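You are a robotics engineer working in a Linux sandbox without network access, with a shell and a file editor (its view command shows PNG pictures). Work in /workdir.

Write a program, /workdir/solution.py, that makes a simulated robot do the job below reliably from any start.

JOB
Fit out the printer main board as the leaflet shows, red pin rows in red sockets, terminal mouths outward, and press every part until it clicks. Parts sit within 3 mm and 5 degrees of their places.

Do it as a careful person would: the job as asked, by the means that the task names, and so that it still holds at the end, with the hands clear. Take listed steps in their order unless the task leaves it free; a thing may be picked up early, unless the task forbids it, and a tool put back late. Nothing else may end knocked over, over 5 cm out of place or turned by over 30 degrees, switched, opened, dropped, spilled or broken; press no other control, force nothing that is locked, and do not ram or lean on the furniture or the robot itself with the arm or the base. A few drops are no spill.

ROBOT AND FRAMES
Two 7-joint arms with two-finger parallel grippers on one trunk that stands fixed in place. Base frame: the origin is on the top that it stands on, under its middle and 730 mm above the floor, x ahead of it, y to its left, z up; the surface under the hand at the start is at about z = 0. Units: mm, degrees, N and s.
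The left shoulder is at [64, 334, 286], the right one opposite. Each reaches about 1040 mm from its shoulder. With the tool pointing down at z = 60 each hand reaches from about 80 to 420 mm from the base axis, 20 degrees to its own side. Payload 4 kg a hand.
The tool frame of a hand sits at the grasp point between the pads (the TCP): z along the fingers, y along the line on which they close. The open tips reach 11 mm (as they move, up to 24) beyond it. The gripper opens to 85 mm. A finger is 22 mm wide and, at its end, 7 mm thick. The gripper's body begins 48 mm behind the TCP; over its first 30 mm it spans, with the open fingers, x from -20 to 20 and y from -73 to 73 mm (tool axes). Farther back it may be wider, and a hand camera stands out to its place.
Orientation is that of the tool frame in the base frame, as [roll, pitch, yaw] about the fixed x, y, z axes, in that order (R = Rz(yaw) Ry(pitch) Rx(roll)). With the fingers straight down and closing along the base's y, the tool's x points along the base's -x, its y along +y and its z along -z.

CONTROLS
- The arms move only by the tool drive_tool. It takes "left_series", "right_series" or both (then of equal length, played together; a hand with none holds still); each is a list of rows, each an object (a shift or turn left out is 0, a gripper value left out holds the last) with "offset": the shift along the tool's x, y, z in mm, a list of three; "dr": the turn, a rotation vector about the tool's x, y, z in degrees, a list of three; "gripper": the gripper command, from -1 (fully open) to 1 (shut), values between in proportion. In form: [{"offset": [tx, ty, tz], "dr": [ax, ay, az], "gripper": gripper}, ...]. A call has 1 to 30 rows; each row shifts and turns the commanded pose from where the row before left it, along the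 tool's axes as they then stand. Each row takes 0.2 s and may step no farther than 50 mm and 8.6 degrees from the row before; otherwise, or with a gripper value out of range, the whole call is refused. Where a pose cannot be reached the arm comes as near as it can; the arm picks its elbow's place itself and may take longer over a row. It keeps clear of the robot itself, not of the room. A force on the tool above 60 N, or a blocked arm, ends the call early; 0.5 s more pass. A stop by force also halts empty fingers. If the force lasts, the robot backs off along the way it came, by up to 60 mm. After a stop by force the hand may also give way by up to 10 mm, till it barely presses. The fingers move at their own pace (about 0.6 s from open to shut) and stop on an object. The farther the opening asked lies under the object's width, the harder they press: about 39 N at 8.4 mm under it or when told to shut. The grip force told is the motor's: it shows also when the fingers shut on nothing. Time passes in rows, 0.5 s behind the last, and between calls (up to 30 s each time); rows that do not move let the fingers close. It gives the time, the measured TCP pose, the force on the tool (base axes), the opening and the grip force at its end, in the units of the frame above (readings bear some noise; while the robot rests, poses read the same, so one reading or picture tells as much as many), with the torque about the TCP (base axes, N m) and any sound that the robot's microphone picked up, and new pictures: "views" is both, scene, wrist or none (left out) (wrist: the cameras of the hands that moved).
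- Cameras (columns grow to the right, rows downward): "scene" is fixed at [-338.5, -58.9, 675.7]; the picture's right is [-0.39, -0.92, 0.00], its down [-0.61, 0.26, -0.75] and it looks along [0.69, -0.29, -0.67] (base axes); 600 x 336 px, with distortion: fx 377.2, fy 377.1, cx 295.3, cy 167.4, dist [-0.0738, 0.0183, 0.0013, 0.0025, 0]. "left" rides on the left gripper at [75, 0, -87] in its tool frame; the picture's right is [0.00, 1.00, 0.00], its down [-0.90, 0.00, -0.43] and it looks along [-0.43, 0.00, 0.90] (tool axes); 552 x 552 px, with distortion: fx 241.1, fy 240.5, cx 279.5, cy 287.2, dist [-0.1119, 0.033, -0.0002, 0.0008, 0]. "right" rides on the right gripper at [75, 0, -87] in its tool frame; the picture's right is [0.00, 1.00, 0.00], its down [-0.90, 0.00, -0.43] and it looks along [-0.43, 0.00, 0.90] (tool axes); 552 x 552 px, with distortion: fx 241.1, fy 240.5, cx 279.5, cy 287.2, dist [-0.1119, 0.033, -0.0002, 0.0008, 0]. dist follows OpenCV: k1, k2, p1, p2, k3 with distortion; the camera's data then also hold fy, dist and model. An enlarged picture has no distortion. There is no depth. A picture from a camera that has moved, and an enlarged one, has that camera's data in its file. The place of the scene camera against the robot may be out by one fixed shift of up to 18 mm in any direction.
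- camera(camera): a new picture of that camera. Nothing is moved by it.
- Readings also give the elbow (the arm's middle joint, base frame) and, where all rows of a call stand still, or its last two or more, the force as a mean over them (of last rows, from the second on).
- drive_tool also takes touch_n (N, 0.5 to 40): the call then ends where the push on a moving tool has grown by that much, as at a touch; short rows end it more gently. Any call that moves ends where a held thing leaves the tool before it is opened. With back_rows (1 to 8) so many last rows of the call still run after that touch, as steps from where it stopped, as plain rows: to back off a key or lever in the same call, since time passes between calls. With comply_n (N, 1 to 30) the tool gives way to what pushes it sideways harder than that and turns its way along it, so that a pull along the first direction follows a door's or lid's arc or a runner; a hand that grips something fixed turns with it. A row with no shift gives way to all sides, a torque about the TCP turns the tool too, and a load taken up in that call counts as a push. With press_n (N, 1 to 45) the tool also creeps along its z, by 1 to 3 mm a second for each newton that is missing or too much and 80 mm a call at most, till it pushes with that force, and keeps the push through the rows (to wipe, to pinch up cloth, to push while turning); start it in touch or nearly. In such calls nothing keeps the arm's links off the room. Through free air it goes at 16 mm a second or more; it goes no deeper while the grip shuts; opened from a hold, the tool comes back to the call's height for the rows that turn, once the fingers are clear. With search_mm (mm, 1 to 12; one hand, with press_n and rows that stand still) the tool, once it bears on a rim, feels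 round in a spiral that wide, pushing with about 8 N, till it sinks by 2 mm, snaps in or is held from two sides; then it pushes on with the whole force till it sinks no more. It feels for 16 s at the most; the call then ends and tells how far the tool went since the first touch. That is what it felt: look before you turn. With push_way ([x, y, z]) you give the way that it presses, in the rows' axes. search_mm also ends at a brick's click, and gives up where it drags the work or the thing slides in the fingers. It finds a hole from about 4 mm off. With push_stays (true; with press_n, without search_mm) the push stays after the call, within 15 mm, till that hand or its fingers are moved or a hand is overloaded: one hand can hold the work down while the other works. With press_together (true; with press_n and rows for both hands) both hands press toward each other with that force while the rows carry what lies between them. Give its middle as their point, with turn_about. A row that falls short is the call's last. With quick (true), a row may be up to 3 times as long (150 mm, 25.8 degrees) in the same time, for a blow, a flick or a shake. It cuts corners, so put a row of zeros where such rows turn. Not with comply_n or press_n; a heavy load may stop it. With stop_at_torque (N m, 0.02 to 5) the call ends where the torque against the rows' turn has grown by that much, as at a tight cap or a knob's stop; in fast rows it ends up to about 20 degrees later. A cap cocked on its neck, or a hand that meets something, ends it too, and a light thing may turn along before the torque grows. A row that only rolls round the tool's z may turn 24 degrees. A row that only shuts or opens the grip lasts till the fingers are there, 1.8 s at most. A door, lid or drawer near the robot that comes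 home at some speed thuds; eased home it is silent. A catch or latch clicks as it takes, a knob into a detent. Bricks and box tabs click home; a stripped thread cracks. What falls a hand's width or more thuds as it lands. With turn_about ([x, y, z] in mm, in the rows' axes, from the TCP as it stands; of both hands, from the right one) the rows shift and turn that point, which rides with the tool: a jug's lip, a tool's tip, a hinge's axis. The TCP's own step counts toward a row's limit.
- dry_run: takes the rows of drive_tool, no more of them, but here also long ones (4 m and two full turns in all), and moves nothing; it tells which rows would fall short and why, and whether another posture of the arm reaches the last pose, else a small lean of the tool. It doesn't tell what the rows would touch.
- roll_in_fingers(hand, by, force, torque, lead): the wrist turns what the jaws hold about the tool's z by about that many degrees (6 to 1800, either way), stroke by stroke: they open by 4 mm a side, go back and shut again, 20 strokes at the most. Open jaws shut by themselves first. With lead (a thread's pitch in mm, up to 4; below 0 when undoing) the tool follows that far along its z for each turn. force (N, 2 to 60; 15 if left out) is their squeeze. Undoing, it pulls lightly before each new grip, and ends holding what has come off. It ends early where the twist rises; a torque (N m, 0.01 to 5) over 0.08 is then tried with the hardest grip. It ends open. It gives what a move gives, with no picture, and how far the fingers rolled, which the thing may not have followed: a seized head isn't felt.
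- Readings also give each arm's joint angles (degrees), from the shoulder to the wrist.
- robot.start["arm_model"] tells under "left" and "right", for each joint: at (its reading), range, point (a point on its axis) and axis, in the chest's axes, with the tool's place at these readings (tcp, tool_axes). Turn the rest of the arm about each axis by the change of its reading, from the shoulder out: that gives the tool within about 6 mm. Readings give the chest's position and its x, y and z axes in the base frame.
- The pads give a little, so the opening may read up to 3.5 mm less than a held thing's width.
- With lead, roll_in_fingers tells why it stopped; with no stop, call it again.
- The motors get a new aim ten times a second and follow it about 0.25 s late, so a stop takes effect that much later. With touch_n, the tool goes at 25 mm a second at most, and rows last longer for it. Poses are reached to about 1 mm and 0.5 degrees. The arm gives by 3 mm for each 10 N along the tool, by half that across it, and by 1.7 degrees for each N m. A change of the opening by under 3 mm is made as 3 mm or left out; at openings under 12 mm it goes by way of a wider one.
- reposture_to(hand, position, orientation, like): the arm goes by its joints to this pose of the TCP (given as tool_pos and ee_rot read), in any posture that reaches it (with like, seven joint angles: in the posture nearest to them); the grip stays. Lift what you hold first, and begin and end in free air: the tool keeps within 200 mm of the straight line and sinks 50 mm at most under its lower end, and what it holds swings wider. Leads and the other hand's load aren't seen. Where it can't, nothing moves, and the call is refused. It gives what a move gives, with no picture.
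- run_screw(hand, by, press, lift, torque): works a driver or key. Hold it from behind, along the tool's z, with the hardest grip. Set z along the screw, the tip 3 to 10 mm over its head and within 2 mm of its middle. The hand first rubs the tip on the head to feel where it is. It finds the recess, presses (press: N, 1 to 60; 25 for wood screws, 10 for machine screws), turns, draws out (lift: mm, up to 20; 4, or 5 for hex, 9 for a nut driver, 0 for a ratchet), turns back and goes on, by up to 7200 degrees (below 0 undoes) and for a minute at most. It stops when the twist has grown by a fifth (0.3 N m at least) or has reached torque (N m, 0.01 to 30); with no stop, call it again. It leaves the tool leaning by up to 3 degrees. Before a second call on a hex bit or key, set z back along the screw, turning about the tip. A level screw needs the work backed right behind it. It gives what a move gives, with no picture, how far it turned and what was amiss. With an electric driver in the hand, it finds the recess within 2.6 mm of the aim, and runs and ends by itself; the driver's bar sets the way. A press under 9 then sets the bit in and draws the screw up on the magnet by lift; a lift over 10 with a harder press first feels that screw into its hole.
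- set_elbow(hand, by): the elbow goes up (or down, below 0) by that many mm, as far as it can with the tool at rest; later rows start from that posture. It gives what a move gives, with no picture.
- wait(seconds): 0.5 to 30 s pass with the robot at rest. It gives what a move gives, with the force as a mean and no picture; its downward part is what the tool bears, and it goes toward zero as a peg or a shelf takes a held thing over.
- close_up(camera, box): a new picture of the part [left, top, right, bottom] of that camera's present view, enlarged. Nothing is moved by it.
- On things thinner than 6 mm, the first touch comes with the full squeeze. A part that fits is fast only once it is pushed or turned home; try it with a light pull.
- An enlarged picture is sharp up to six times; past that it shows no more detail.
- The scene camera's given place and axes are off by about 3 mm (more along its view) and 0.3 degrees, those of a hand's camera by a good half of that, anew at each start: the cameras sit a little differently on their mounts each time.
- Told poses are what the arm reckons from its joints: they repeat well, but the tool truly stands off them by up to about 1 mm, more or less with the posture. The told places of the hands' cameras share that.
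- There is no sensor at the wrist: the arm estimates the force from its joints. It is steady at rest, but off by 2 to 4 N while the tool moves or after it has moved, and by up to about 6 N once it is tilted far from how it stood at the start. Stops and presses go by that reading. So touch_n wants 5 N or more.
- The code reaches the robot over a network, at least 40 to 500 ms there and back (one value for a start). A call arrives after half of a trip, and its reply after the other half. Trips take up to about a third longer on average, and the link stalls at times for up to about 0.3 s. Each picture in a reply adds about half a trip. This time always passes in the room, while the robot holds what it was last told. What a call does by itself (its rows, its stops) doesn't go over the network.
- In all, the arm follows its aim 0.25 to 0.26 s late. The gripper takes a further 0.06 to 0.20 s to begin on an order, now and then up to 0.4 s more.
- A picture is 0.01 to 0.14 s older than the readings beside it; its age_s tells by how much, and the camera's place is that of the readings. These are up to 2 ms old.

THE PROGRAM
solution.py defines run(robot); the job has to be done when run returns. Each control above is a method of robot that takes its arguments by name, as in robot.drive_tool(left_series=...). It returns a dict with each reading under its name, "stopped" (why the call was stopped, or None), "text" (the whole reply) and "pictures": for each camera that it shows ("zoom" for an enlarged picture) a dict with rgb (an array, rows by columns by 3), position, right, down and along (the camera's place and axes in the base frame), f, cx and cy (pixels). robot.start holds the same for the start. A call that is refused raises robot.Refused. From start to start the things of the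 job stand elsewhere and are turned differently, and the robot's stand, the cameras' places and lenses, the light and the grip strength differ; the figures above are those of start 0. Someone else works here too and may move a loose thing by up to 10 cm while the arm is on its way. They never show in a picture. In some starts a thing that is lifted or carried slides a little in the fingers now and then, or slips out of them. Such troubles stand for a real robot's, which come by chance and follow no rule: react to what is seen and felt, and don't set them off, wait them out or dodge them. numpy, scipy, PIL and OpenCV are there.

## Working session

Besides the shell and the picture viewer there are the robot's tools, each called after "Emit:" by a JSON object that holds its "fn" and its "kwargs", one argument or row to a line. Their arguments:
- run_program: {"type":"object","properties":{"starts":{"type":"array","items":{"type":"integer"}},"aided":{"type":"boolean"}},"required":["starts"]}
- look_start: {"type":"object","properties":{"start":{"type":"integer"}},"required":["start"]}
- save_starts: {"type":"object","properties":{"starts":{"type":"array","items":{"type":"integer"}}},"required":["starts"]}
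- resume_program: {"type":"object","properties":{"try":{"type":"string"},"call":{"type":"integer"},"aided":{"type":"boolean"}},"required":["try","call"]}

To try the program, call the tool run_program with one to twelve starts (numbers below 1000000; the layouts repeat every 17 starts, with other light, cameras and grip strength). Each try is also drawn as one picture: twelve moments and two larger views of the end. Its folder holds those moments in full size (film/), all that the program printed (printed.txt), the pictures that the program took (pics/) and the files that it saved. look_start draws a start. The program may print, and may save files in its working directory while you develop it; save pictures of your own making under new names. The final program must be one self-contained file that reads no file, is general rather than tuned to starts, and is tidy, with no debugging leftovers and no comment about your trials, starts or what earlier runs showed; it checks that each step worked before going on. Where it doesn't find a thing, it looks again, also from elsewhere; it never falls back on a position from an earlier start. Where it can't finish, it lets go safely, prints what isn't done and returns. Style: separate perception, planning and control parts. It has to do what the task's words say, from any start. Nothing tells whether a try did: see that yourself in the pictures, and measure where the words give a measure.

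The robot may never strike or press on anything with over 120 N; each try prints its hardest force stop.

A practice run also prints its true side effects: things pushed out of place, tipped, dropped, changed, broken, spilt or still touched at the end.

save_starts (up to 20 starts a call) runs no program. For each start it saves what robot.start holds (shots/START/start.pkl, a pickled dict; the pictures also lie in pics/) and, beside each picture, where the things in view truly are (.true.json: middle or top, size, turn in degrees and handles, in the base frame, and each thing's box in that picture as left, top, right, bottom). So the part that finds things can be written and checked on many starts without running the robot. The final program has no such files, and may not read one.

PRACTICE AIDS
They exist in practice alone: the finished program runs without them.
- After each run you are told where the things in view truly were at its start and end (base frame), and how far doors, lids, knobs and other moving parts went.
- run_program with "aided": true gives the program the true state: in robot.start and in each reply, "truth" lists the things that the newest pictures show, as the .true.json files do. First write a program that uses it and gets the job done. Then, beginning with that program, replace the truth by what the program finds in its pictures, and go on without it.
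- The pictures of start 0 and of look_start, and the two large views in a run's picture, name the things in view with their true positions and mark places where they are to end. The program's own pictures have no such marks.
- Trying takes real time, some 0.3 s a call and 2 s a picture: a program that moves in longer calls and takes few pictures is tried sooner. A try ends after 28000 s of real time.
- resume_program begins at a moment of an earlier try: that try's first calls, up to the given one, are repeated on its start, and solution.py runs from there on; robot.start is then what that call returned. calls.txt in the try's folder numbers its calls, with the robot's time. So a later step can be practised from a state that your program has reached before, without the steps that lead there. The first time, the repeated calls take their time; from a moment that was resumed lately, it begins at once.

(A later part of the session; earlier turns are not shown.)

```bash
cd /workdir; cat src/00_head.py src/12_parts.py src/27_find.py src/30_world.py
```

```text
"""Fit out the printer main board as its leaflet shows."""
import contextlib
import functools
import heapq
import itertools

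import cv2
import numpy as np
from scipy.spatial.transform import Rotation

# ======================================================================
# Geometry
# ======================================================================

X, Y, Z = np.eye(3)


def unit(v):
    v = np.asarray(v, float)
    return v / np.maximum(np.linalg.norm(v, axis=-1, keepdims=True), 1e-12)


def turn(axis, degrees):
    """Rotation matrix about an axis."""
    return Rotation.from_rotvec(unit(axis) * np.radians(degrees)).as_matrix()


def turns(index, radians):
    """Stack of rotation matrices about one coordinate axis."""
    c, s = np.cos(radians), np.sin(radians)
    a, b = (index + 1) % 3, (index + 2) % 3
    R = np.zeros(np.shape(radians) + (3, 3))
    R[..., index, index] = 1
    R[..., a, a], R[..., a, b], R[..., b, a], R[..., b, b] = c, -s, s, c
    return R


def frame(R=None, p=(0, 0, 0)):
    """Homogeneous transform from a rotation and a place."""
    T = np.eye(4)
    if R is not None:
        T[:3, :3] = R
    T[:3, 3] = p
    return T


def shift(x=0.0, y=0.0, z=0.0):
    return frame(p=(x, y, z))


def inverse(T):
    return frame(T[:3, :3].T, -T[:3, :3].T @ T[:3, 3])


def apply(T, points):
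    return np.asarray(points, float) @ T[:3, :3].T + T[:3, 3]


def moved(T, by):
    """The pose T, shifted in the base frame."""
    return frame(T[:3, :3], T[:3, 3] + by)


def angle_between(Ta, Tb):
    c = (np.trace(Ta[:3, :3].T @ Tb[:3, :3]) - 1) / 2
    return float(np.degrees(np.arccos(np.clip(c, -1, 1))))


def distance_between(Ta, Tb):
    return float(np.linalg.norm(Ta[:3, 3] - Tb[:3, 3]))


def blend(Ta, Tb, share):
    """The pose a share of the way from Ta to Tb."""
    vec = Rotation.from_matrix(Ta[:3, :3].T @ Tb[:3, :3]).as_rotvec()
    R = Ta[:3, :3] @ Rotation.from_rotvec(vec * share).as_matrix()
    return frame(R, Ta[:3, 3] + (Tb[:3, 3] - Ta[:3, 3]) * share)


def aligning(a, b):
    """The least rotation that takes direction a to direction b."""
    a, b = unit(a), unit(b)
    axis = np.cross(a, b)
    if np.linalg.norm(axis) < 1e-9:
        if a @ b > 0:
            return np.eye(3)
        axis = np.cross(a, X if abs(a[0]) < 0.9 else Y)
    return turn(axis, np.degrees(np.arccos(np.clip(a @ b, -1, 1))))


def pointing_down(yaw, lean=0.0):
    """Tool orientation: fingers down, camera toward the yaw, leaning about the closing line."""
    return turn(Z, yaw) @ turn(X, 180) @ turn(Y, lean)


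# ======================================================================
# What is known beforehand: the kit and the leaflet's steps
# ======================================================================

ANY_WAY = np.array([aligning(Z, way) @ turn(Z, spin) for way in spread_directions(130) for spin in range(0, 360, 18)])
UPRIGHT = np.array([turn(Z, spin) for spin in range(0, 360, 4)])


class Kind:
    """A kind of thing: how it looks, the room it takes, and the sides (their normals) it can lie on.

    Its origin is in the middle of its underside. Its body may be gripped, its pins may not. It looks much the
    same when turned about z by a multiple of the period; twins are the other poses that it can be mistaken in, and
    the reverse is one that only its markings tell apart. If these are mouths, its front holds some points in them
    and as many beside them. Finger tips press it home on the middle of its top, unless it has other press points.
    """

    def __init__(self, name, shape, body, pins=(), marks=(), period=360, twins=(), rests=(Z,), ways=ANY_WAY,
                 press_points=None, reverse=None, front=None):
        self.name, self.shape, self.marks = name, shape, marks
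        self.body, self.solid = Boxes.spanning(body), Boxes.spanning(list(body) + list(pins))
        self.alike = [turn(Z, angle) for angle in range(0, 360, period)]
        self.twins, self.rests, self.ways, self.reverse, self.front = twins, rests, ways, reverse, front
        self.press_points = press_points or [shape.high * Z]


def span(length, width, z0, z1, x=0.0, y=0.0):
    return x - length / 2, x + length / 2, y - width / 2, y + width / 2, z0, z1


def half_turn(axis, z=0.0):
    return shift(z=z) @ frame(turn(axis, 180)) @ shift(z=-z)


def pin_rows(apart):
    """The two rows of pins under a module, the red one toward -x."""
    pieces = []
    for colour, x in ((RED, -apart / 2), (BLACK, apart / 2)):
        pieces += [(colour, *span(2.4, 20.25, 6, 8.5, x)), (colour, *span(2.4, 20.25, 10.1, 10.2, x))]
        pieces += [(GOLD, *span(0.64, 0.64, 0, 11.45, x, (i - 3.5) * 2.54)) for i in range(8)]
    return pieces


def fuse(name, colour):
    pieces = [(colour, *span(18.4, 3.8, 6.6, 16.6)), (colour, *span(18.8, 5.2, 16.6, 18.9))]
    pieces += [(GREY, *span(5.35, 0.6, 0, 6.6, x)) for x in (-4.62, 4.62)]
    return Kind(name, Shape(pieces), [span(18.9, 4.2, 6.6, 16.6), span(19, 5.4, 16.6, 19)], [span(14.6, 0.7, 0, 6.6)],
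                (colour,), 180, [half_turn(X, 12.75)], [turn(X, 86.6) @ Z, turn(X, -86.6) @ Z])


def terminal(name, colour, ways):
    """A terminal block, its mouths toward -y."""
    length, places = ways * 5.08 + 3.66, (np.arange(ways) - (ways - 1) / 2) * 5.08
    pieces = [(colour, *span(length, 12.65, 6.85, 20.5)), (colour, *span(length - 1.7, 9, 0.7, 6.85)),
              (colour, *span(length - 3.5, 7.2, -0.2, 0.7))]
    mouths = [(BLACK, *span(3.2, 0.2, 10.8, 15.5, x, -6.33)) for x in places]
    screws = [(GREY, *span(3, 3, 20.5, 21, x)) for x in places]
    front = np.array([[(x + aside, -6.33, z) for x in places for aside in np.linspace(-1, 1, 4) for z in heights]
                      for heights in (np.linspace(11.6, 14.7, 5), (8.2, 9, 17.4, 18.2, 19))])
    return Kind(name, Shape(pieces + mouths, screws), [span(length - 1.7, 9, 0, 7), span(length + 0.2, 13, 7, 21)],
                marks=(colour,), period=180, rests=[Z, Y, -Y, X, -X, -Z], reverse=half_turn(Z), front=front)


def pocket_rim(outer, inner, z0, z1, x=0.0, y=0.0):
    """The four walls between an outer and an inner length and width."""
    (a, b), (da, db) = np.add(outer, inner) / 4, np.subtract(outer, inner) / 2
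    return [wall for side in (-1, 1)
            for wall in (span(da, outer[1], z0, z1, x + side * a, y), span(outer[0], db, z0, z1, x, y + side * b))]


DRIVER = Kind("stepper driver",
              Shape(pin_rows(12.7) + [(WHITE, *span(15.1, 20.25, 8.5, 10.1)), (BLUE, *span(9.1, 12.95, 10.1, 22))]),
              [span(15.24, 20.32, 6, 10.1), span(9.1, 13, 10.1, 22)], [span(13.4, 18.5, 0, 11.5)],
              (BLUE, RED), rests=[Z, turn(Y, 104.4) @ Z, turn(Y, -104.4) @ Z, turn(X, 107.1) @ Z, turn(X, -107.1) @ Z, -Z],
              reverse=half_turn(Z))
RADIO = Kind("radio module",
             Shape(pin_rows(22.86) + [(NAVY, *span(25.7, 33.75, 8.5, 10.1)), (GREY, *span(13.9, 16.9, 10.1, 13.15, y=-0.5))]),
             [span(25.4, 20.32, 6, 8.5), span(25.7, 34, 8.5, 10.1), span(14, 18, 10.1, 13.2)], [span(23.5, 18.5, 0, 11.5)],
             (NAVY,), rests=[Z, turn(Y, 82.6) @ Z, turn(Y, -82.6) @ Z, -Z], reverse=half_turn(Z))
RED_FUSE, YELLOW_FUSE = fuse("red fuse", RED), fuse("yellow fuse", YELLOW)
GREEN_TERMINAL, ORANGE_TERMINAL = terminal("green terminal", LIME, 4), terminal("orange terminal", ORANGE, 2)
BRIDGE = Kind("fan bridge",
              Shape([(ORANGE, *piece) for piece in [span(164, 47.9, 0, 4.8)] + pocket_rim((46.9, 46.9), (42, 42), 4.8, 9)],
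                    [(GREY, *span(28, 28, -0.02, 4.82))], spacing=2),
              [span(164, 48, 0, 5)] + pocket_rim((47, 47), (41, 41), 5, 9), [], (ORANGE,), 180, ways=UPRIGHT,
              press_points=[(-55, 0, 5), (55, 0, 5)])
FAN = Kind("fan", Shape([(BLACK, *span(39.8, 39.8, 0, 13.7))], [(WHITE, *span(12, 12, 13, 13.75))], spacing=1.5),
           [span(40, 40, 0, 14)], [], (BLACK,), 90, rests=[Z, X, -X, Y, -Y, -Z], reverse=half_turn(X, 6.85))

DRIVER_PLACES = [(x, 24) for x in (-48, -24, 0, 24, 48)]
RADIO_PLACE, FUSE_PLACES, GREEN_PLACE, ORANGE_PLACE = (-47, -26), [(-5, -19), (22, -19)], (8, -40), (52, -34)
POSTS = [(-75.5, 24), (75.5, 24)]


def main_board():
    sockets = [(colour, *span(4.1, 21.7, 10, 18.5, x + side * apart / 2, y))
               for (x, y), apart in [(place, 12.7) for place in DRIVER_PLACES] + [(RADIO_PLACE, 22.86)]
               for colour, side in ((RED, -1), (BLACK, 1))]
    sockets += [(BLACK, *span(20.5, 6.8, 10, 18, *place)) for place in FUSE_PLACES]
    headers = [(LIME, *span(26.2, 12.85, 10, 18, *GREEN_PLACE)), (ORANGE, *span(16.1, 12.85, 10, 18, *ORANGE_PLACE))]
    walls = pocket_rim((26.2, 12.85), (23, 9.7), 10, 18, *GREEN_PLACE) + [headers[1][1:]]
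    stripes = [(colour, *span(20.3, 2.8, 10, 10.1, x, y - 5.3)) for colour, (x, y) in zip((RED, YELLOW), FUSE_PLACES)]
    posts = [span(*size, *place) for place in POSTS for size in ((12, 12, 6, 43), (6.2, 6.2, 43, 53))]
    base, card, capacitors = span(164, 108, 0, 6), span(138, 98, 6, 10), span(104, 7, 10, 17.5, y=43)
    shape = Shape(sockets + headers + stripes + [(GREEN, *card)], [(GREY, *piece) for piece in posts + [base]], 1.5, 1500)
    return Kind("main board", shape, [piece[1:] for piece in sockets] + walls + posts + [base, card, capacitors],
                marks=(RED,), ways=UPRIGHT)


BOARD = main_board()
LEAFLET_SIZE, LEAFLET_LEAN = (420, 306), 30
WORK_BOARD_SIZE = (520, 220, 12)
WORK_BOARD_PIECES = [span(*WORK_BOARD_SIZE[:2], 0, 12)] + [span(10, 58, 12, 21.5, x, -70) for x in (-211, -121)]
FUSE_STANDS = [span(21.6, 7.8, 12, 19.5, x, 69.3) for x in (129, 184)]
WORK_BOARD = Kind("work board", Shape([(GREY, *piece) for piece in WORK_BOARD_PIECES], spacing=20), WORK_BOARD_PIECES + FUSE_STANDS)


class Seat:
    """Where a kind of part goes on its carrier, how deep it sinks in, and the turns that are all the same.

    The tool may slant from the part's axis by so many degrees as it puts the part in. A part that meets the seat's
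    mouth sinks in under a push of so many newtons. A tight seat has a neighbour toward -x that leaves just room for a pad.
    """

    def __init__(self, kind, carrier, place, depth, period=360, slant=30, entry=13, tight=False):
        self.kind, self.carrier, self.depth, self.slant, self.entry, self.tight = kind, carrier, depth, slant, entry, tight
        self.poses = [frame(turn(Z, angle), place) for angle in range(0, 360, period)]


STEPS = ([Seat(DRIVER, BOARD, (*place, 12.5), 6) for place in DRIVER_PLACES]
         + [Seat(RADIO, BOARD, (*RADIO_PLACE, 12.5), 6, entry=46)]
         + [Seat(RED_FUSE, BOARD, (*FUSE_PLACES[0], 11.4), 6.6, 180, 55, 29),
            Seat(YELLOW_FUSE, BOARD, (*FUSE_PLACES[1], 11.4), 6.6, 180, 55, 29, tight=True)]
         + [Seat(GREEN_TERMINAL, BOARD, (*GREEN_PLACE, 11.1), 6.9), Seat(ORANGE_TERMINAL, BOARD, (*ORANGE_PLACE, 11.1), 6.9),
            Seat(BRIDGE, BOARD, (0, 24, 43), 10, 180), Seat(FAN, BRIDGE, (0, 0, 5), 4, 90)])
KIT = [seat.kind for seat in STEPS]
CUES = {NAVY: [DRIVER, RADIO], ORANGE: [BRIDGE, ORANGE_TERMINAL], YELLOW: [YELLOW_FUSE], LIME: [GREEN_TERMINAL],
        BLACK: [FAN], RED: [RED_FUSE, DRIVER, RADIO]}




class Sighting:
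    """A thing of a kind at a fitted pose, judged by its colours and its edges."""

    def __init__(self, kind, fit, evidence, blockers=Boxes()):
        self.kind, self.pose, self.support = kind, fit.pose, fit.support
        scores, shares = np.array([e.verdict(fit.pose, blockers) for e in evidence]).T
        self.score = scores.sum()
        self.match = float(np.mean(shares[np.isfinite(shares)])) if np.isfinite(shares).any() else 0.0
        self.merit = max(self.score, 1) * fit.support ** 1.5
        self.clear = True           # whether the side of its mouths, if it has any, has been told

    @property
    def credible(self):
        return self.match > 0.6 and self.support > 0.38

    @property
    def sure(self):
        return self.match > 0.65 and self.support > 0.56

    @property
    def as_expected(self):
        """Less proof is needed for a thing that is where it should be."""
        return self.support > 0.18 and self.match > 0.2 and self.match + self.support > 0.68


def votes_for_mouths(kind, T, view, blockers):
    """How much a view speaks for mouths on the front of a thing at the pose T."""
    points = apply(T, kind.front)
    sight = (points - view.eye).reshape(-1, 3)
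    rgb, shown = view.sample(view.smooth, points)
    ranges = (view.fingers + blockers).entries(view.eye, unit(sight)).min(axis=1)
    shown &= (ranges > np.linalg.norm(sight, axis=1) - 0.8).reshape(2, -1)
    facing = T[:3, 1] @ unit(sight.mean(axis=0))
    if facing < 0.12 or shown.mean(axis=1).min() < 0.3:
        return 0
    within, beside = (np.median(chroma[some]) for chroma, some in zip(np.ptp(rgb, axis=2), shown))
    return 0 if beside < 0.13 else 2 if within < 0.45 * beside else -1 if within > 0.75 * beside and facing > 0.35 else 0


def votes_for_way_round(kind, T, views, blockers):
    """By how many votes some views have a thing the way round that the pose T gives, and not reversed."""
    def votes(pose, view):
        if kind.front is not None:
            return votes_for_mouths(kind, pose, view, blockers)
        return Evidence(view, kind.shape, apply(T, kind.shape.middle)).verdict(pose, blockers)[0] / 50

    return 0 if kind.reverse is None else int(sum(votes(T, view) - votes(T @ kind.reverse, view) for view in views))


def recognise(kind, views, place, others=Boxes()):
    """The best sighting of a kind of thing near a place; other things are neither it nor see-through."""
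    shape = kind.shape
    evidence = [Evidence(view, shape, place, others.grown(0.5)) for view in views]
    reaches = (min(shape.radius / 5, 5), min(shape.radius / 7, 3), 1.5, 1, 0.6, 0.4)

    def sighted(T):
        return Sighting(kind, Fit(shape, T, views, reaches, others), evidence)

    def best_of(poses, *earlier):
        return max([*map(sighted, poses), *earlier], key=lambda sighting: sighting.merit)

    best = best_of(rough_poses(kind, evidence, place))
    if best.match > 0.55 and not best.sure:
        best = best_of(resting_poses(kind, evidence, place), best)
    for degrees in (25, 15):
        if best.match > 0.55 and best.support > 0.25 and not best.sure:
            middle = apply(best.pose, shape.middle)
            best = best_of([nudged(best.pose, np.append(np.zeros(3), np.radians(degrees) * axis), middle)
                            for axis in spread_directions(10)], best)
    best = best_of([best.pose @ twin for twin in kind.twins], best)
    votes = votes_for_way_round(kind, best.pose, views, others)
    best = sighted(best.pose @ kind.reverse) if votes < 0 else best
    best.clear = votes != 0 or kind.front is None
    return best


def track(kind, T, view, axes, sway, others, steps=None):
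    """A thing as one view shows it near the pose T, from which it may have slid and turned in a plane.

    The plane's normal is the last of the axes. The sway is how far the thing is commonly off along each of them, by
< truncated lines 318-379 >
... that camera's mount error and the board's pose."""
    shape, error = BOARD.shape, np.eye(4)
    for reach in (8, 3):
        fits = [Fit(shape, lined_up(shape, T, view, reach), [view], (3, 2, 1, 0.6, 0.4),
                    prior=(T, weight_of(5, (1, 1, 2)))) for view in views]
        error = mount_error(shape, views, fits)
        for view in views:
            view.correct(error)
        joint = Fit(shape, T, views, (3, 1.5, 0.8, 0.4))
        T = joint.pose
    return error, joint


# ======================================================================
# Perception: the bench as a whole
# ======================================================================

def find_work_board(views):
    """The pose whose outline follows the work board's wooden rim best, and the share of it that does."""
    length, width, height = WORK_BOARD_SIZE
    u, v = np.meshgrid(np.arange(-80, 800.0), np.arange(-300, 330.0))
    total, count = np.zeros(u.shape, np.float32), np.zeros(u.shape, np.float32)
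    for view in views:
        red, green, blue = np.moveaxis(view.smooth, -1, 0)
        warmth = (red - blue) / (red + green + blue + 0.1)
        warmth = np.maximum(warmth, np.median(warmth[green > 0.5]) - 0.01)
        rim = np.minimum(cv2.morphologyEx(warmth, cv2.MORPH_TOPHAT, np.ones((11, 11))) / 0.04, 1)
        values, shown = view.sample(rim, on_bench(u, v, height - 1))
        shown &= ~view.sample(view.covered(view.arms), on_bench(u, v, height))[0]
        total, count = total + values * shown, count + shown
    rim = total / np.maximum(count, 1)
    along, across = np.linspace(-0.5, 0.5, 60) * length, np.linspace(-0.5, 0.5, 40) * width
    outline = np.array([(x, side * width / 2) for x in along for side in (-1, 1)]
                       + [(side * length / 2, y) for y in across for side in (-1, 1)])
    best = np.array([350, 10, 0.0])
    for blur, reach, degrees in ((2.5, np.arange(-120, 121, 4), np.arange(-20, 20.1, 1)),
                                 (1.2, np.arange(-5, 5.1, 0.5), np.arange(-1, 1.01, 0.1))):
        picture, found = cv2.GaussianBlur(rim, (0, 0), blur), []
        middles = best[:2] + np.array(list(itertools.product(reach, reach)))
        for yaw in best[2] + degrees:
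            cells = middles[:, None] + outline @ turn(Z, yaw)[:2, :2].T - (u[0, 0], v[0, 0])
            votes = cv2.remap(picture, cells.astype(np.float32), None, cv2.INTER_LINEAR).mean(axis=1)
            found.append((votes.max(), *middles[votes.argmax()], yaw))
        share, *best = max(found)
        best = np.array(best)
    return BENCH @ frame(turn(Z, best[2]), (*best[:2], 0)), share


def details(view, blur):
    """A view's pattern at a scale, without its colours and broad shades; nothing where the arms show."""
    grey = view.smooth.mean(axis=2)
    detail = cv2.GaussianBlur(grey, (0, 0), blur) - cv2.GaussianBlur(grey, (0, 0), 3 * blur)
    return np.tanh(detail / 0.03) * ~view.covered(view.arms.grown(3))


def on_leaflet(xs, step):
    """Columns of points on the leaflet's sheet, in the frame of its foot."""
    return xs[:, None, None] * X + np.arange(15, LEAFLET_SIZE[1], step)[:, None] * (turn(X, -LEAFLET_LEAN) @ Z)


def find_leaflet(views):
    """The middle of the leaflet's foot as a pose, and how well two views agree on it.

    They agree on the sheet's sloping plane, and its two lowest drawings lie evenly about its middle.
    """
    def agreement(pictures, T, xs, step):
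        points = apply(T, on_leaflet(xs, step))
        return np.prod([np.multiply(*view.sample(picture, points)) for view, picture in zip(views, pictures)], axis=0)

    best = (150.0, 0.0)
    for blur, step, shifts, degrees in ((4, 12, np.arange(-130, 151, 6), np.arange(-36, 37, 2)),
                                        (1.5, 6, np.arange(-8, 8.1, 1), np.arange(-2, 2.1, 0.25))):
        pictures, xs = [details(view, blur) for view in views], np.arange(-260, 261, step)
        best = max(itertools.product(best[0] + shifts, best[1] + degrees),
                   key=lambda at: agreement(pictures, BENCH @ frame(turn(Z, at[1]), (380, at[0], 0)), xs, step).sum())
    T, xs = BENCH @ frame(turn(Z, best[1]), (380, best[0], 0)), np.arange(-450, 451, 2)
    foot_row = agreement(pictures, T, xs, 2)[:, :36].mean(axis=1)
    drawings = np.exp(-((np.abs(xs) - LEAFLET_SIZE[0] / 4) / 50) ** 4)
    fits = np.convolve(foot_row, drawings / drawings.sum(), "same")
    return T @ shift(xs[fits.argmax()]), fits.max()


def along_foot(T, views):
    """The leaflet's pose T, moved onto the line where its white margin meets the bench."""
    whiteness = [np.where(view.covered(view.arms.grown(3)), np.nan, view.smooth.min(axis=2)) for view in views]
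    line = np.linspace(-0.48, 0.48, 100)[:, None] * LEAFLET_SIZE[0] * X + Z

    def contrast(pose):
        steps = []
        for view, picture in zip(views, whiteness):
            (before, behind), shown = view.sample(picture, apply(pose, line + [[-1.5 * Y], [1.5 * Y]]))
            steps.append((behind - before)[shown.all(axis=0)])
        return np.nansum(np.clip(np.concatenate(steps), 0, 0.3))

    return max((T @ frame(turn(Z, degrees), back * Y) for degrees in np.arange(-6, 6.1, 0.3) for back in range(-8, 17)), key=contrast)


def leaflet_boxes(T):
    width, height = LEAFLET_SIZE
    sheet = Boxes.spanning([(-width / 2 - 8, width / 2 + 8, -2.5, 40, -2, height + 5)])
    return (sheet.at(frame(turn(X, -LEAFLET_LEAN))) + Boxes.spanning([(-width / 2 - 12, width / 2 + 12, 130, 200, 0, 220)])).at(T)


class LeafletWatch:
    """Follows the leaflet in a fixed camera's views, by the pattern that it showed in the first of them."""

    def __init__(self, T, view):
        self.pose, self.sheet = T, on_leaflet(np.linspace(-0.48, 0.48, 40) * LEAFLET_SIZE[0], 10).reshape(-1, 3)
        self.patterns = {blur: np.multiply(*view.sample(details(view, blur), apply(T, self.sheet))) for blur in (1, 2.5)}

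    def best(self, view, blur, T, reach, degrees):
        """The pose, within a reach and a turn from T, at which a view agrees best with the pattern, and how well."""
        picture, pattern, found = details(view, blur), self.patterns[blur], []
        steps = np.unique(np.linspace(-reach, reach, 25))
        shifts = np.array([(x, y, 0) for x in steps for y in steps])
        for spin in np.unique(np.linspace(-degrees, degrees, 9)):
            turned = T @ frame(turn(Z, spin))
            seen = np.multiply(*view.sample(picture, apply(turned, self.sheet) + shifts[:, None]))
            scores = seen @ pattern / np.sqrt(((seen != 0) @ pattern ** 2) * (seen ** 2 @ (pattern != 0)) + 50 ** 2)
            found.append((moved(turned, shifts[scores.argmax()]), scores.max()))
        return max(found, key=lambda option: option[1])

    def has_moved(self, view):
        """Whether a view shows the leaflet in another place, which is then noted."""
        T, before = self.best(view, 1, self.pose, 0, 0)
        if before > 0.6:
            return False
        for blur, reach, degrees in ((2.5, 120, 24), (1, 12, 4), (1, 3, 1)):
            T, agreement = self.best(view, blur, T, reach, degrees)
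        if agreement < max(0.6, before + 0.2):
            return False
        self.pose = T
        return True


class Lead:
    """A patch of colour that no known thing accounts for."""

    def __init__(self, colour, place, area, purity):
        self.colour, self.place, self.area = colour, place, area
        self.strength = area * purity


LEAST_AREA = {NAVY: 25, RED: 14, YELLOW: 40, LIME: 50, ORANGE: 50, BLACK: 450}


def find_leads(view, known, colour):
    """The patches of a colour in a view that lie on the bench and outside the known boxes."""
    like, chroma, leads = likeness(view.smooth, colour), np.ptp(view.smooth, axis=2), []
    if colour == NAVY:
        like = np.maximum(like, likeness(view.smooth, BLUE))
    mask = ((like > 0.6) & ~view.covered(view.arms + known)).astype(np.uint8)
    if colour in (BLACK, LIME):
        mask = cv2.morphologyEx(mask, cv2.MORPH_OPEN, np.ones((5, 5)))
    count, labels, sizes, centres = cv2.connectedComponentsWithStats(mask)
    purity = np.maximum(0.12 - chroma, 0) if colour == BLACK else chroma
    purities = np.bincount(labels.ravel(), purity.ravel() ** 2, count) / np.maximum(sizes[:, cv2.CC_STAT_AREA], 1)
    for pixels, centre, purity in zip(sizes[1:, cv2.CC_STAT_AREA], centres[1:], purities[1:]):
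        place = view.on_level(centre, 16)
        area = pixels / view.scale(place) ** 2
        u, v, _ = apply(inverse(BENCH), place)
        if area > LEAST_AREA[colour] and -150 < u < 780 and -330 < v < WALL_CLEAR_TO:
            leads.append(Lead(colour, place, area, purity))
    return leads


def densest_place(red):
    """The middle of the densest group of red patches, which the main board's sockets make."""
    if not red:
        return None
    places, areas = np.array([lead.place for lead in red]), np.array([lead.area for lead in red])
    near = np.linalg.norm(places[:, None] - places, axis=2) < 65
    group = near[np.argmax(near @ areas)]
    return np.average(places[group], axis=0, weights=areas[group])




# ======================================================================
# Perception: what is known of the bench
# ======================================================================

LOOSE_THINGS_TOP = 36.0


class Thing:
    """A thing of a known kind at a known pose."""

    def __init__(self, kind, pose):
        self.kind, self.pose = kind, pose
        self.seat = None            # the seat that it has been put into

    @property
    def middle(self):
        return apply(self.pose, self.kind.shape.middle)

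    @property
    def solid(self):
        return self.kind.solid.at(self.pose)


class World:
    """The things found so far, and the room that is kept clear of for want of a closer look."""

    def __init__(self):
        self.room = cell_boxes() + Boxes.spanning([(-2000, 2000, -2000, 2000, -50, 0)])
        self.unexplored = Boxes.spanning([(-900, 900, -900, 900, 0, 100), (220, 900, -900, 900, 0, SURVEY_HEIGHT - 50)])
        self.leaflet = Boxes()
        self.leeway = 0.0           # by which the margins of the leaflet and the work board are cut, if there is no other way
        self.things = []

    def all(self, kind):
        return [thing for thing in self.things if thing.kind is kind]

    def the(self, kind):
        return next(iter(self.all(kind)), None)

    def loose(self, *kinds):
        """The parts that are still to be fitted, or those of some kinds."""
        return [thing for thing in self.things if thing.kind in (kinds or KIT) and not thing.seat]

    @contextlib.contextmanager
    def supposing(self, part, pose):
        """For planning ahead: as if a part lay elsewhere."""
        real, part.pose = part.pose, pose
        yield
        part.pose = real

    def standing_in(self, seat, highest):
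        """A loose part that is at its place in a seat and no higher above it than given, with its pose on the carrier."""
        for part, place in itertools.product(self.loose(seat.kind), seat.poses):
            aside, height = misplacement(seat.kind, inverse(self.the(seat.carrier).pose @ place) @ part.pose)
            if aside < 2.5 and -2.5 < height < highest:
                return part, place
        return None

    def note_home(self, seat, part, place):
        part.pose, part.seat = self.the(seat.carrier).pose @ place, seat

    def missing(self):
        return {kind for kind in KIT if len(self.all(kind)) < KIT.count(kind)}

    def put(self, thing, pose):
        """Note where a thing is; what is seated on it goes along."""
        for rider in self.things:
            if rider.seat and rider.seat.carrier is thing.kind:
                self.put(rider, pose @ inverse(thing.pose) @ rider.pose)
        thing.pose = pose
        if thing not in self.things:
            self.things.append(thing)

    def solids(self, *without):
        return sum((thing.solid for thing in self.things if thing not in without), Boxes())

    def lookalikes(self, colours):
        """The known things, but of the large ones, on which a part may have fallen, only the pieces of some colours."""
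        large = [thing for thing in self.things if thing.kind in (BOARD, BRIDGE)]
        return sum((thing.kind.shape.boxes[np.isin(thing.kind.shape.colours, colours)].at(thing.pose) for thing in large),
                   self.solids(self.the(WORK_BOARD), *large))

    def margin(self, thing):
        """What is added to a thing for all that is not known exactly; none can be spared between the two fuses."""
        if thing.seat and thing.kind is RED_FUSE and self.loose(YELLOW_FUSE):
            return -SIDE_GAP - 0.5, -1.0, -1.5
        return (1.5 - self.leeway, 1.5 - self.leeway, 0) if thing.kind is WORK_BOARD else 0.8

    def obstacles(self, *without):
        fixed = self.room + self.leaflet.grown(-self.leeway)
        return sum((thing.solid.grown(self.margin(thing)) for thing in self.things if thing not in without), fixed)

    def level_under(self, points):
        """The height of the bench, or of the work board on it, under each point."""
        local = apply(inverse(self.the(WORK_BOARD).pose), points)
        return WORK_BOARD_SIZE[2] * np.all(np.abs(local[..., :2]) < np.array(WORK_BOARD_SIZE[:2]) / 2, axis=-1)

    def fallen(self, kind, T):
        """The pose in which a part comes to lie that is let go of at the pose T."""
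        flat = laid_flat(kind, T)
        corners = kind.shape.boxes.at(flat).corners()
        return moved(flat, (self.level_under(corners.mean(axis=0)) - corners[:, 2].min()) * Z)

    def settled(self, kind, T):
        """A seen pose, laid exactly on one of the kind's sides and on a level of the bench if it nearly is."""
        flat = laid_flat(kind, T)
        if np.radians(angle_between(flat, T)) * kind.shape.radius > 1.6:
            return T
        lowest = kind.shape.boxes.at(flat).corners()[:, 2].min()
        level = min((0, WORK_BOARD_SIZE[2]), key=lambda z: abs(z - lowest))
        return moved(flat, (level - lowest) * Z) if abs(level - lowest) < 3 else flat

    def settle(self):
        for part in self.loose():
            part.pose = self.settled(part.kind, part.pose)


def misplacement(kind, T):
    """For a part at the pose T in its seat's frame: how far its lower corners are beside their places, and above them."""
    corners = np.array(list(itertools.product((-1, 1), (-1, 1), [0]))) * kind.shape.high
    off = apply(T, corners) - corners
    return np.linalg.norm(off[:, :2], axis=1).max(), max(T[2, 3], off[:, 2].max() - 1)


def laid_flat(kind, T):
    """A pose, tipped about the thing's middle onto the nearest of its sides."""
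    middle = apply(T, kind.shape.middle)
    up = max((T[:3, :3] @ rest for rest in kind.rests), key=lambda way: way[2])
    return shift(*middle) @ frame(aligning(up, Z)) @ shift(*-middle) @ T
```

```bash
cd /workdir; cat src/80_handler.py
```

```text
# ======================================================================
# Control: handling one part
# ======================================================================

PUSH_IN_GRIP, PUSH_WITH_TIPS = 48.0, 52.0
TIGHT_GAP = 1.3         # by which each pad backs off from a part in a tight seat
NUDGES = ((0, 0), (0, 0), (-0.9, 0), (0.9, 0), (0, -0.9), (0, 0.9))     # along the pads and across, for one try after another
# how far things are commonly off: in mm along three axes, and by how many degrees they are tipped and turned
ON_BENCH, IN_SEAT = (2, 2, 0.6, 1, 4), (0.3, 0.3, 5, 2, 1)
IN_FINGERS, PUSHED_IN_FINGERS = (0.6, 1.2, 0.5, 1, 1), (3, 0.7, 0.5, 1, 4)


class Handler:
    """Carries out transfers, and checks each of their steps."""

    def __init__(self, crew, scout):
        self.crew, self.scout, self.world, self.link = crew, scout, crew.world, crew.link

    def carry_out(self, transfer, regrip):
        """Carry out a transfer. If asked, a part that has slid in the fingers is left to be taken anew."""
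        arm, passed = transfer.arm, [transfer.pick.posture]
        self.come_to(transfer)
        if isinstance(transfer, Drag):
            return self.drag(transfer)
        try:
            self.take(transfer)
            for q in transfer.way:
                arm.swing(q)
                passed.append(q)
            if transfer.seat:
                self.insert(transfer, regrip)
            else:
                self.set_down(transfer)
        except Setback as setback:
            arm.withdraw()
            if arm.held:
                self.put_back(transfer, passed)
            raise Setback(str(setback), *setback.astray, transfer.part)

    def sight(self, thing, T, view, axes, sway, steps=None):
        others = self.world.solids(thing, self.world.the(WORK_BOARD))
        others = others[others.distances(apply(T, thing.kind.shape.middle))[0] < thing.kind.shape.radius + 60]
        seen = track(thing.kind, T, view, axes, sway, others, steps)
        if seen.as_expected and votes_for_way_round(thing.kind, seen.pose, [view], others) < 0:
            raise Setback(f"the {thing.kind.name} faces the other way", thing)
        return seen

    def confirm(self, thing, view):
        """Refresh the pose of a thing that lies still."""
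        seen = self.sight(thing, thing.pose, view, np.eye(3), ON_BENCH)
        if not seen.as_expected:
            raise Setback(f"the {thing.kind.name} is not where it was", thing)
        self.world.put(thing, seen.pose)

    def look_at(self, arm, thing):
        """Refresh a thing's pose by a picture from where an arm stands, or from elsewhere if it is hidden from there."""
        place, radius = thing.middle, thing.kind.shape.radius + 14
        hidden = is_hidden(thing, arm.pose, arm.opening, self.world.obstacles(thing))
        self.confirm(thing, self.crew.look(place, radius, 150, slant=15) if hidden else self.crew.picture(arm, place, radius))

    def measure_hold(self, arm, view, pushed=False):
        """Refresh the pose in which the fingers hold their part; tells whether it shows as it was taken.

        Down at a seat, after a push, the part is in deep shadow: there only a clear sight of it counts.
        """
        if not arm.has_hold:
            raise Setback(f"the {arm.held.kind.name} is no longer in the fingers")
        sway = PUSHED_IN_FINGERS if pushed else IN_FINGERS
        seen = self.sight(arm.held, view.tool @ arm.grasp, view, view.tool[:3, [2, 0, 1]], sway)
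        if not (seen.credible if pushed else seen.as_expected):
            return False
        arm.hold, arm.held.pose = inverse(view.tool) @ seen.pose, seen.pose
        step = step_between(arm.grasp, arm.hold, arm.held.kind.shape.middle)
        slid = np.linalg.norm(step[:3]) > 1.8 or angle_between(arm.grasp, arm.hold) > 5
        if slid:
            arm.grasp = arm.hold
        return not slid

    def has_room(self, transfer, tool):
        """Whether hand and arm fit in at the put, with the tool at another pose than planned."""
        arm = transfer.arm
        q, obstacles = arm.reach.follow(arm.posture, tool), self.crew.obstacles(arm, transfer.part)
        return (q is not None and arm.reach.slack(q[None], obstacles)[0] > -TRAVEL_MARGIN
                and transfer.grip.hand(False).at(tool).clearances(obstacles).min() > -1.2)

    def come_to(self, transfer):
        """Bring the hand above the part, opened just enough, and see that the part is still there."""
        arm, opening = transfer.arm, transfer.grip.opening
        if arm.opening > opening + 3:
            arm.set_opening(opening)
        self.crew.travel(arm, transfer.pick.posture)
        if abs(arm.opening - opening) > 1:
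            arm.set_opening(opening)
        self.look_at(arm, transfer.part)
        if np.abs(arm.posture - transfer.pick.posture).max() > np.radians(8):
            self.crew.travel(arm, transfer.pick.posture)

    def take(self, transfer):
        arm, part, grip = transfer.arm, transfer.part, transfer.grip
        tool = part.pose @ grip.tool
        arm.approach(transfer.pick, tool)
        if distance_between(arm.pose, tool) > 3:
            raise Setback(f"something is in the way to the {part.kind.name}")
        arm.set_opening(0)
        if not arm.has_hold or arm.opening > grip.width + 2.5 or grip.square and arm.opening < grip.width - 4.5:
            arm.set_opening(grip.opening)
            raise Setback(f"the fingers did not close on the {part.kind.name}")
        arm.held, arm.grasp = part, grip.squeezed(inverse(arm.pose) @ part.pose, part.kind.shape.middle)
        arm.hold = arm.grasp
        self.draw_out(arm)
        if not arm.withdraw():
            raise Setback(f"the {part.kind.name} did not come up with the fingers")

    def draw_out(self, arm):
        """Draw a part that was taken at the leaflet's foot away from there, as its pins may be caught under the sheet."""
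        if arm.held.solid.clearances(self.world.leaflet).min() < 0:
            away = -self.world.leaflet.rotation[-1, :, 1]
            poses = (moved(arm.aim, length * away + 0.7 * Z) for length in (10, 7, 4))
            free = next((T for T in poses if arm.body().at(T).clearances(self.world.solids(arm.held)).min() > 1), None)
            if free is not None:
                arm.slide(free, 2, touch_n=GUARD)

    def let_go(self, arm):
        """Open the fingers, wide of all of the part if there is room for that, and take them up."""
        part, arm.held = arm.held, None
        part.pose = arm.pose @ arm.hold
        narrow = arm.opening + 2 * SIDE_GAP + 1
        wide = max(2 * np.abs(part.kind.solid.at(arm.hold).corners()[:, 1]).max() + 2 * SIDE_GAP, narrow)
        roomy = wide < narrow + 10 and finger_boxes(narrow, wide).at(arm.pose).clearances(self.world.obstacles(part)).min() > 0.5
        arm.set_opening(wide if roomy else narrow)
        arm.withdraw()

    def slip_out(self, arm, width, aside):
        """Let go of a part in a tight seat: the fingers barely open, and move aside from the neighbour before they rise."""
        arm.held.pose, arm.held = arm.pose @ arm.hold, None
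        arm.set_opening(width + 2 * TIGHT_GAP)
        arm.slide(moved(arm.aim, TIGHT_GAP / 2 * aside))
        arm.withdraw()
        arm.set_opening(width + 3 * SIDE_GAP)

    def lower(self, arm, stop, tool):
        """Bring the held part down toward a tool pose until it bears on something, and leave it there."""
        if arm.approach(stop, tool, 6):
            arm.slide(moved(arm.aim, -14 * Z), 1, touch_n=TOUCH)
        self.let_go(arm)

    def put_back(self, transfer, passed):
        """After a setback, take the part back the way it came, unless the fingers have lost it."""
        arm = transfer.arm
        arm.set_opening(0)
        if arm.has_hold:
            with contextlib.suppress(Setback):
                for q in reversed(passed):
                    if np.abs(q - arm.posture).max() > np.radians(3):
                        arm.swing(q)
                self.lower(arm, transfer.pick, transfer.pick.tool)
        if arm.held:
            self.leave(arm)

    def leave(self, arm):
        """Leave whatever the fingers hold on what lies below them."""
        arm.set_opening(0)
        if arm.has_hold:
            depth = arm.body().at(arm.aim).corners()[:, 2].min()
            arm.stop = Stop(moved(arm.aim, -depth * Z), Z, depth, arm.posture, 0)
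            arm.slide(moved(arm.aim, -(depth + 8) * Z), 3, touch_n=TOUCH)
        self.let_go(arm)

    def set_down(self, transfer):
        arm, part, tool = transfer.arm, transfer.part, transfer.put.tool
        if transfer.grip.square:
            part.pose = arm.pose @ arm.hold
            if not self.measure_hold(arm, self.crew.picture(arm, part.middle, part.kind.shape.radius + 12)):
                corrected = transfer.goal @ inverse(arm.hold)
                tool = corrected if self.has_room(transfer, corrected) else tool
        self.lower(arm, transfer.put, tool)
        part.pose = self.world.fallen(part.kind, part.pose)
        self.look_at(arm, part)

    def drag(self, transfer):
        """Draw a part along under the finger tips, and see that it has come along."""
        arm, part, before = transfer.arm, transfer.part, transfer.part.pose
        tool = part.pose @ transfer.grip.tool
        if arm.approach(transfer.pick, tool, 6) and arm.slide(moved(tool, -6 * Z), 1, touch_n=TOUCH):
            level = moved(transfer.put.tool, (arm.aim - transfer.put.tool)[2, 3] * Z)
            arm.slide(level, 2.5, press_n=TOUCH + 1, push_way=(-level[2, :3]).tolist())
            part.pose = transfer.goal
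        arm.withdraw()
        self.look_at(arm, part)
        if distance_between(before, part.pose) < 2 and angle_between(before, part.pose) < 8:
            raise Setback(f"the {part.kind.name} did not come along with the finger tips")

    def picture_at_seat(self, arm, place, part, carrier):
        return self.crew.picture(arm, place, max(part.kind.shape.radius + 20, min(carrier.kind.shape.radius, 55)))

    def picture_of_both(self, transfer, place):
        """One picture of the held part and of a place on its carrier."""
        arm, part, carrier = transfer.arm, transfer.part, transfer.carrier
        part.pose = arm.pose @ arm.hold
        return self.picture_at_seat(arm, (part.middle + apply(carrier.pose, place[:3, 3])) / 2, part, carrier)

    def line_up(self, transfer, place, regrip):
        """The tool pose that has the held part at a place on its carrier."""
        view = self.picture_of_both(transfer, place)
        self.confirm(transfer.carrier, view)
        if not self.measure_hold(transfer.arm, view) and regrip:
            raise Setback(f"the {transfer.part.kind.name} does not show in the fingers as it was taken")
        tool = transfer.carrier.pose @ place @ inverse(transfer.arm.hold)
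        if not self.has_room(transfer, tool):
            raise Setback(f"there is no room to put the {transfer.part.kind.name} in as it is held")
        return tool

    def height(self, transfer, place):
        """How far the held part is above a place on its carrier, as the arm reckons."""
        return (inverse(transfer.carrier.pose @ place) @ transfer.arm.pose @ transfer.arm.hold)[2, 3]

    def back_off(self, transfer, place):
        """Take the held part up from its seat's mouth. If it is caught there and lifts its carrier, put both down and let go."""
        arm, low = transfer.arm, transfer.arm.aim
        arm.withdraw()
        try:
            self.confirm(transfer.carrier, self.picture_of_both(transfer, place))
        except Setback:
            self.lower(arm, transfer.put, low)
            raise

    def check_entry(self, transfer, place):
        """A part that has given way to a push without a snap may as well have missed its seat, or slid in the fingers."""
        part, view = transfer.part, self.picture_of_both(transfer, place)
        with contextlib.suppress(Setback):
            self.confirm(transfer.carrier, view)
        self.measure_hold(transfer.arm, view, pushed=True)
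        aside, height = misplacement(part.kind, inverse(transfer.carrier.pose @ place) @ part.pose)
        if aside > 2.5 or height > transfer.seat.depth - 1:
            self.back_off(transfer, place)
            raise Setback(f"the {part.kind.name} has missed its seat")

    def enter(self, transfer, place, regrip):
        """Bring the held part down until it has gone some way into its seat."""
        arm, seat, way, snaps = transfer.arm, transfer.seat, transfer.put.way, self.link.snaps
        across = transfer.grip.hold[1, :3]
        for tries, nudge in enumerate(NUDGES):
            tool = self.line_up(transfer, place @ shift(*np.dot(nudge, (np.cross(Z, across), across))), regrip)
            if arm.approach(transfer.put, tool, seat.depth + 12):
                arm.slide(moved(tool, -7 * way), 1, touch_n=TOUCH)
            touched = self.height(transfer, place)
            if touched < 0.62 * seat.depth:
                return
            if touched < seat.depth + 2.5:
                arm.push(-way, min(seat.entry + 3 * tries, PUSH_IN_GRIP), 3)
            if self.link.snaps > snaps:
                return
            if self.height(transfer, place) < min(touched, seat.depth) - 1.5:
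                return self.check_entry(transfer, place)
            self.back_off(transfer, place)
        raise Setback(f"the {seat.kind.name} does not go into its seat")

    def insert(self, transfer, regrip):
        """Put the held part into its seat, push it home if the grip can do that, and see that it is all the way in."""
        arm, carrier = transfer.arm, transfer.carrier
        place, snaps = inverse(carrier.pose) @ transfer.goal, self.link.snaps
        self.enter(transfer, place, regrip)
        for _ in range(2):
            if self.link.snaps == snaps:
                arm.push(-transfer.put.way, PUSH_IN_GRIP, max(self.height(transfer, place), 0) + 3)
            if self.link.snaps == snaps:
                self.check_entry(transfer, place)
        if transfer.seat.tight:
            self.slip_out(arm, transfer.grip.width, carrier.pose[:3, 0])
        else:
            self.let_go(arm)
        self.drive_home(transfer.seat, transfer.part, place, snaps, arm)

    def drive_home(self, seat, part, place, snaps, arm=None):
        """See that a part which stands in its seat has snapped home, or else press it with the finger tips.

        An arm that has just let go of it can see it from where it is.
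        """
        carrier, points = self.world.the(seat.carrier), part.kind.press_points * 2
        arm = arm or self.press(seat, part, points[0], seat.depth)
        for point in (*points, None):
            height = self.inspect(arm, part, carrier, place)
            if abs(height) < (3 if self.link.snaps > snaps else 1 if point is None else 0):
                return self.world.note_home(seat, part, place)
            if point is None or not -3 < height < seat.depth - 1:
                raise Setback(f"the {part.kind.name} is not home in its seat", part)
            arm = self.press(seat, part, point, height)

    def inspect(self, arm, part, carrier, place):
        """How far above home a part is that stands free in its seat."""
        view = self.picture_at_seat(arm, apply(carrier.pose @ place, part.kind.shape.middle), part, carrier)
        try:
            self.confirm(carrier, view)
        except Setback:
            self.scout.find_board()
            view = self.crew.look(apply(carrier.pose @ place, part.kind.shape.middle), part.kind.shape.radius + 40, 170, slant=15)
            self.confirm(carrier, view)
        home = carrier.pose @ place
        seen = self.sight(part, home, view, home[:3, :3], IN_SEAT, [height * Z for height in (0, 2.5, 5)])
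        if not seen.as_expected:
            raise Setback(f"the {part.kind.name} did not stay in its seat", part)
        part.pose = seen.pose
        return misplacement(part.kind, inverse(home) @ part.pose)[1]

    def press(self, seat, part, point, height):
        """Press a part home with the tips of the shut fingers; gives the arm that did."""
        found = Planner(self.crew, seat).press_stop(part, point)
        if not found:
            raise Setback(f"there is no room to press the {part.kind.name}")
        arm, stop = found
        arm.set_opening(0)
        self.crew.travel(arm, stop.posture)
        if arm.approach(stop, stop.tool, 6):
            arm.slide(moved(stop.tool, -8 * stop.way), 1, touch_n=TOUCH)
            arm.push(-stop.way, PUSH_WITH_TIPS, max(height, 0) + 5)
        arm.withdraw()
        arm.set_opening(40)
        return arm
```

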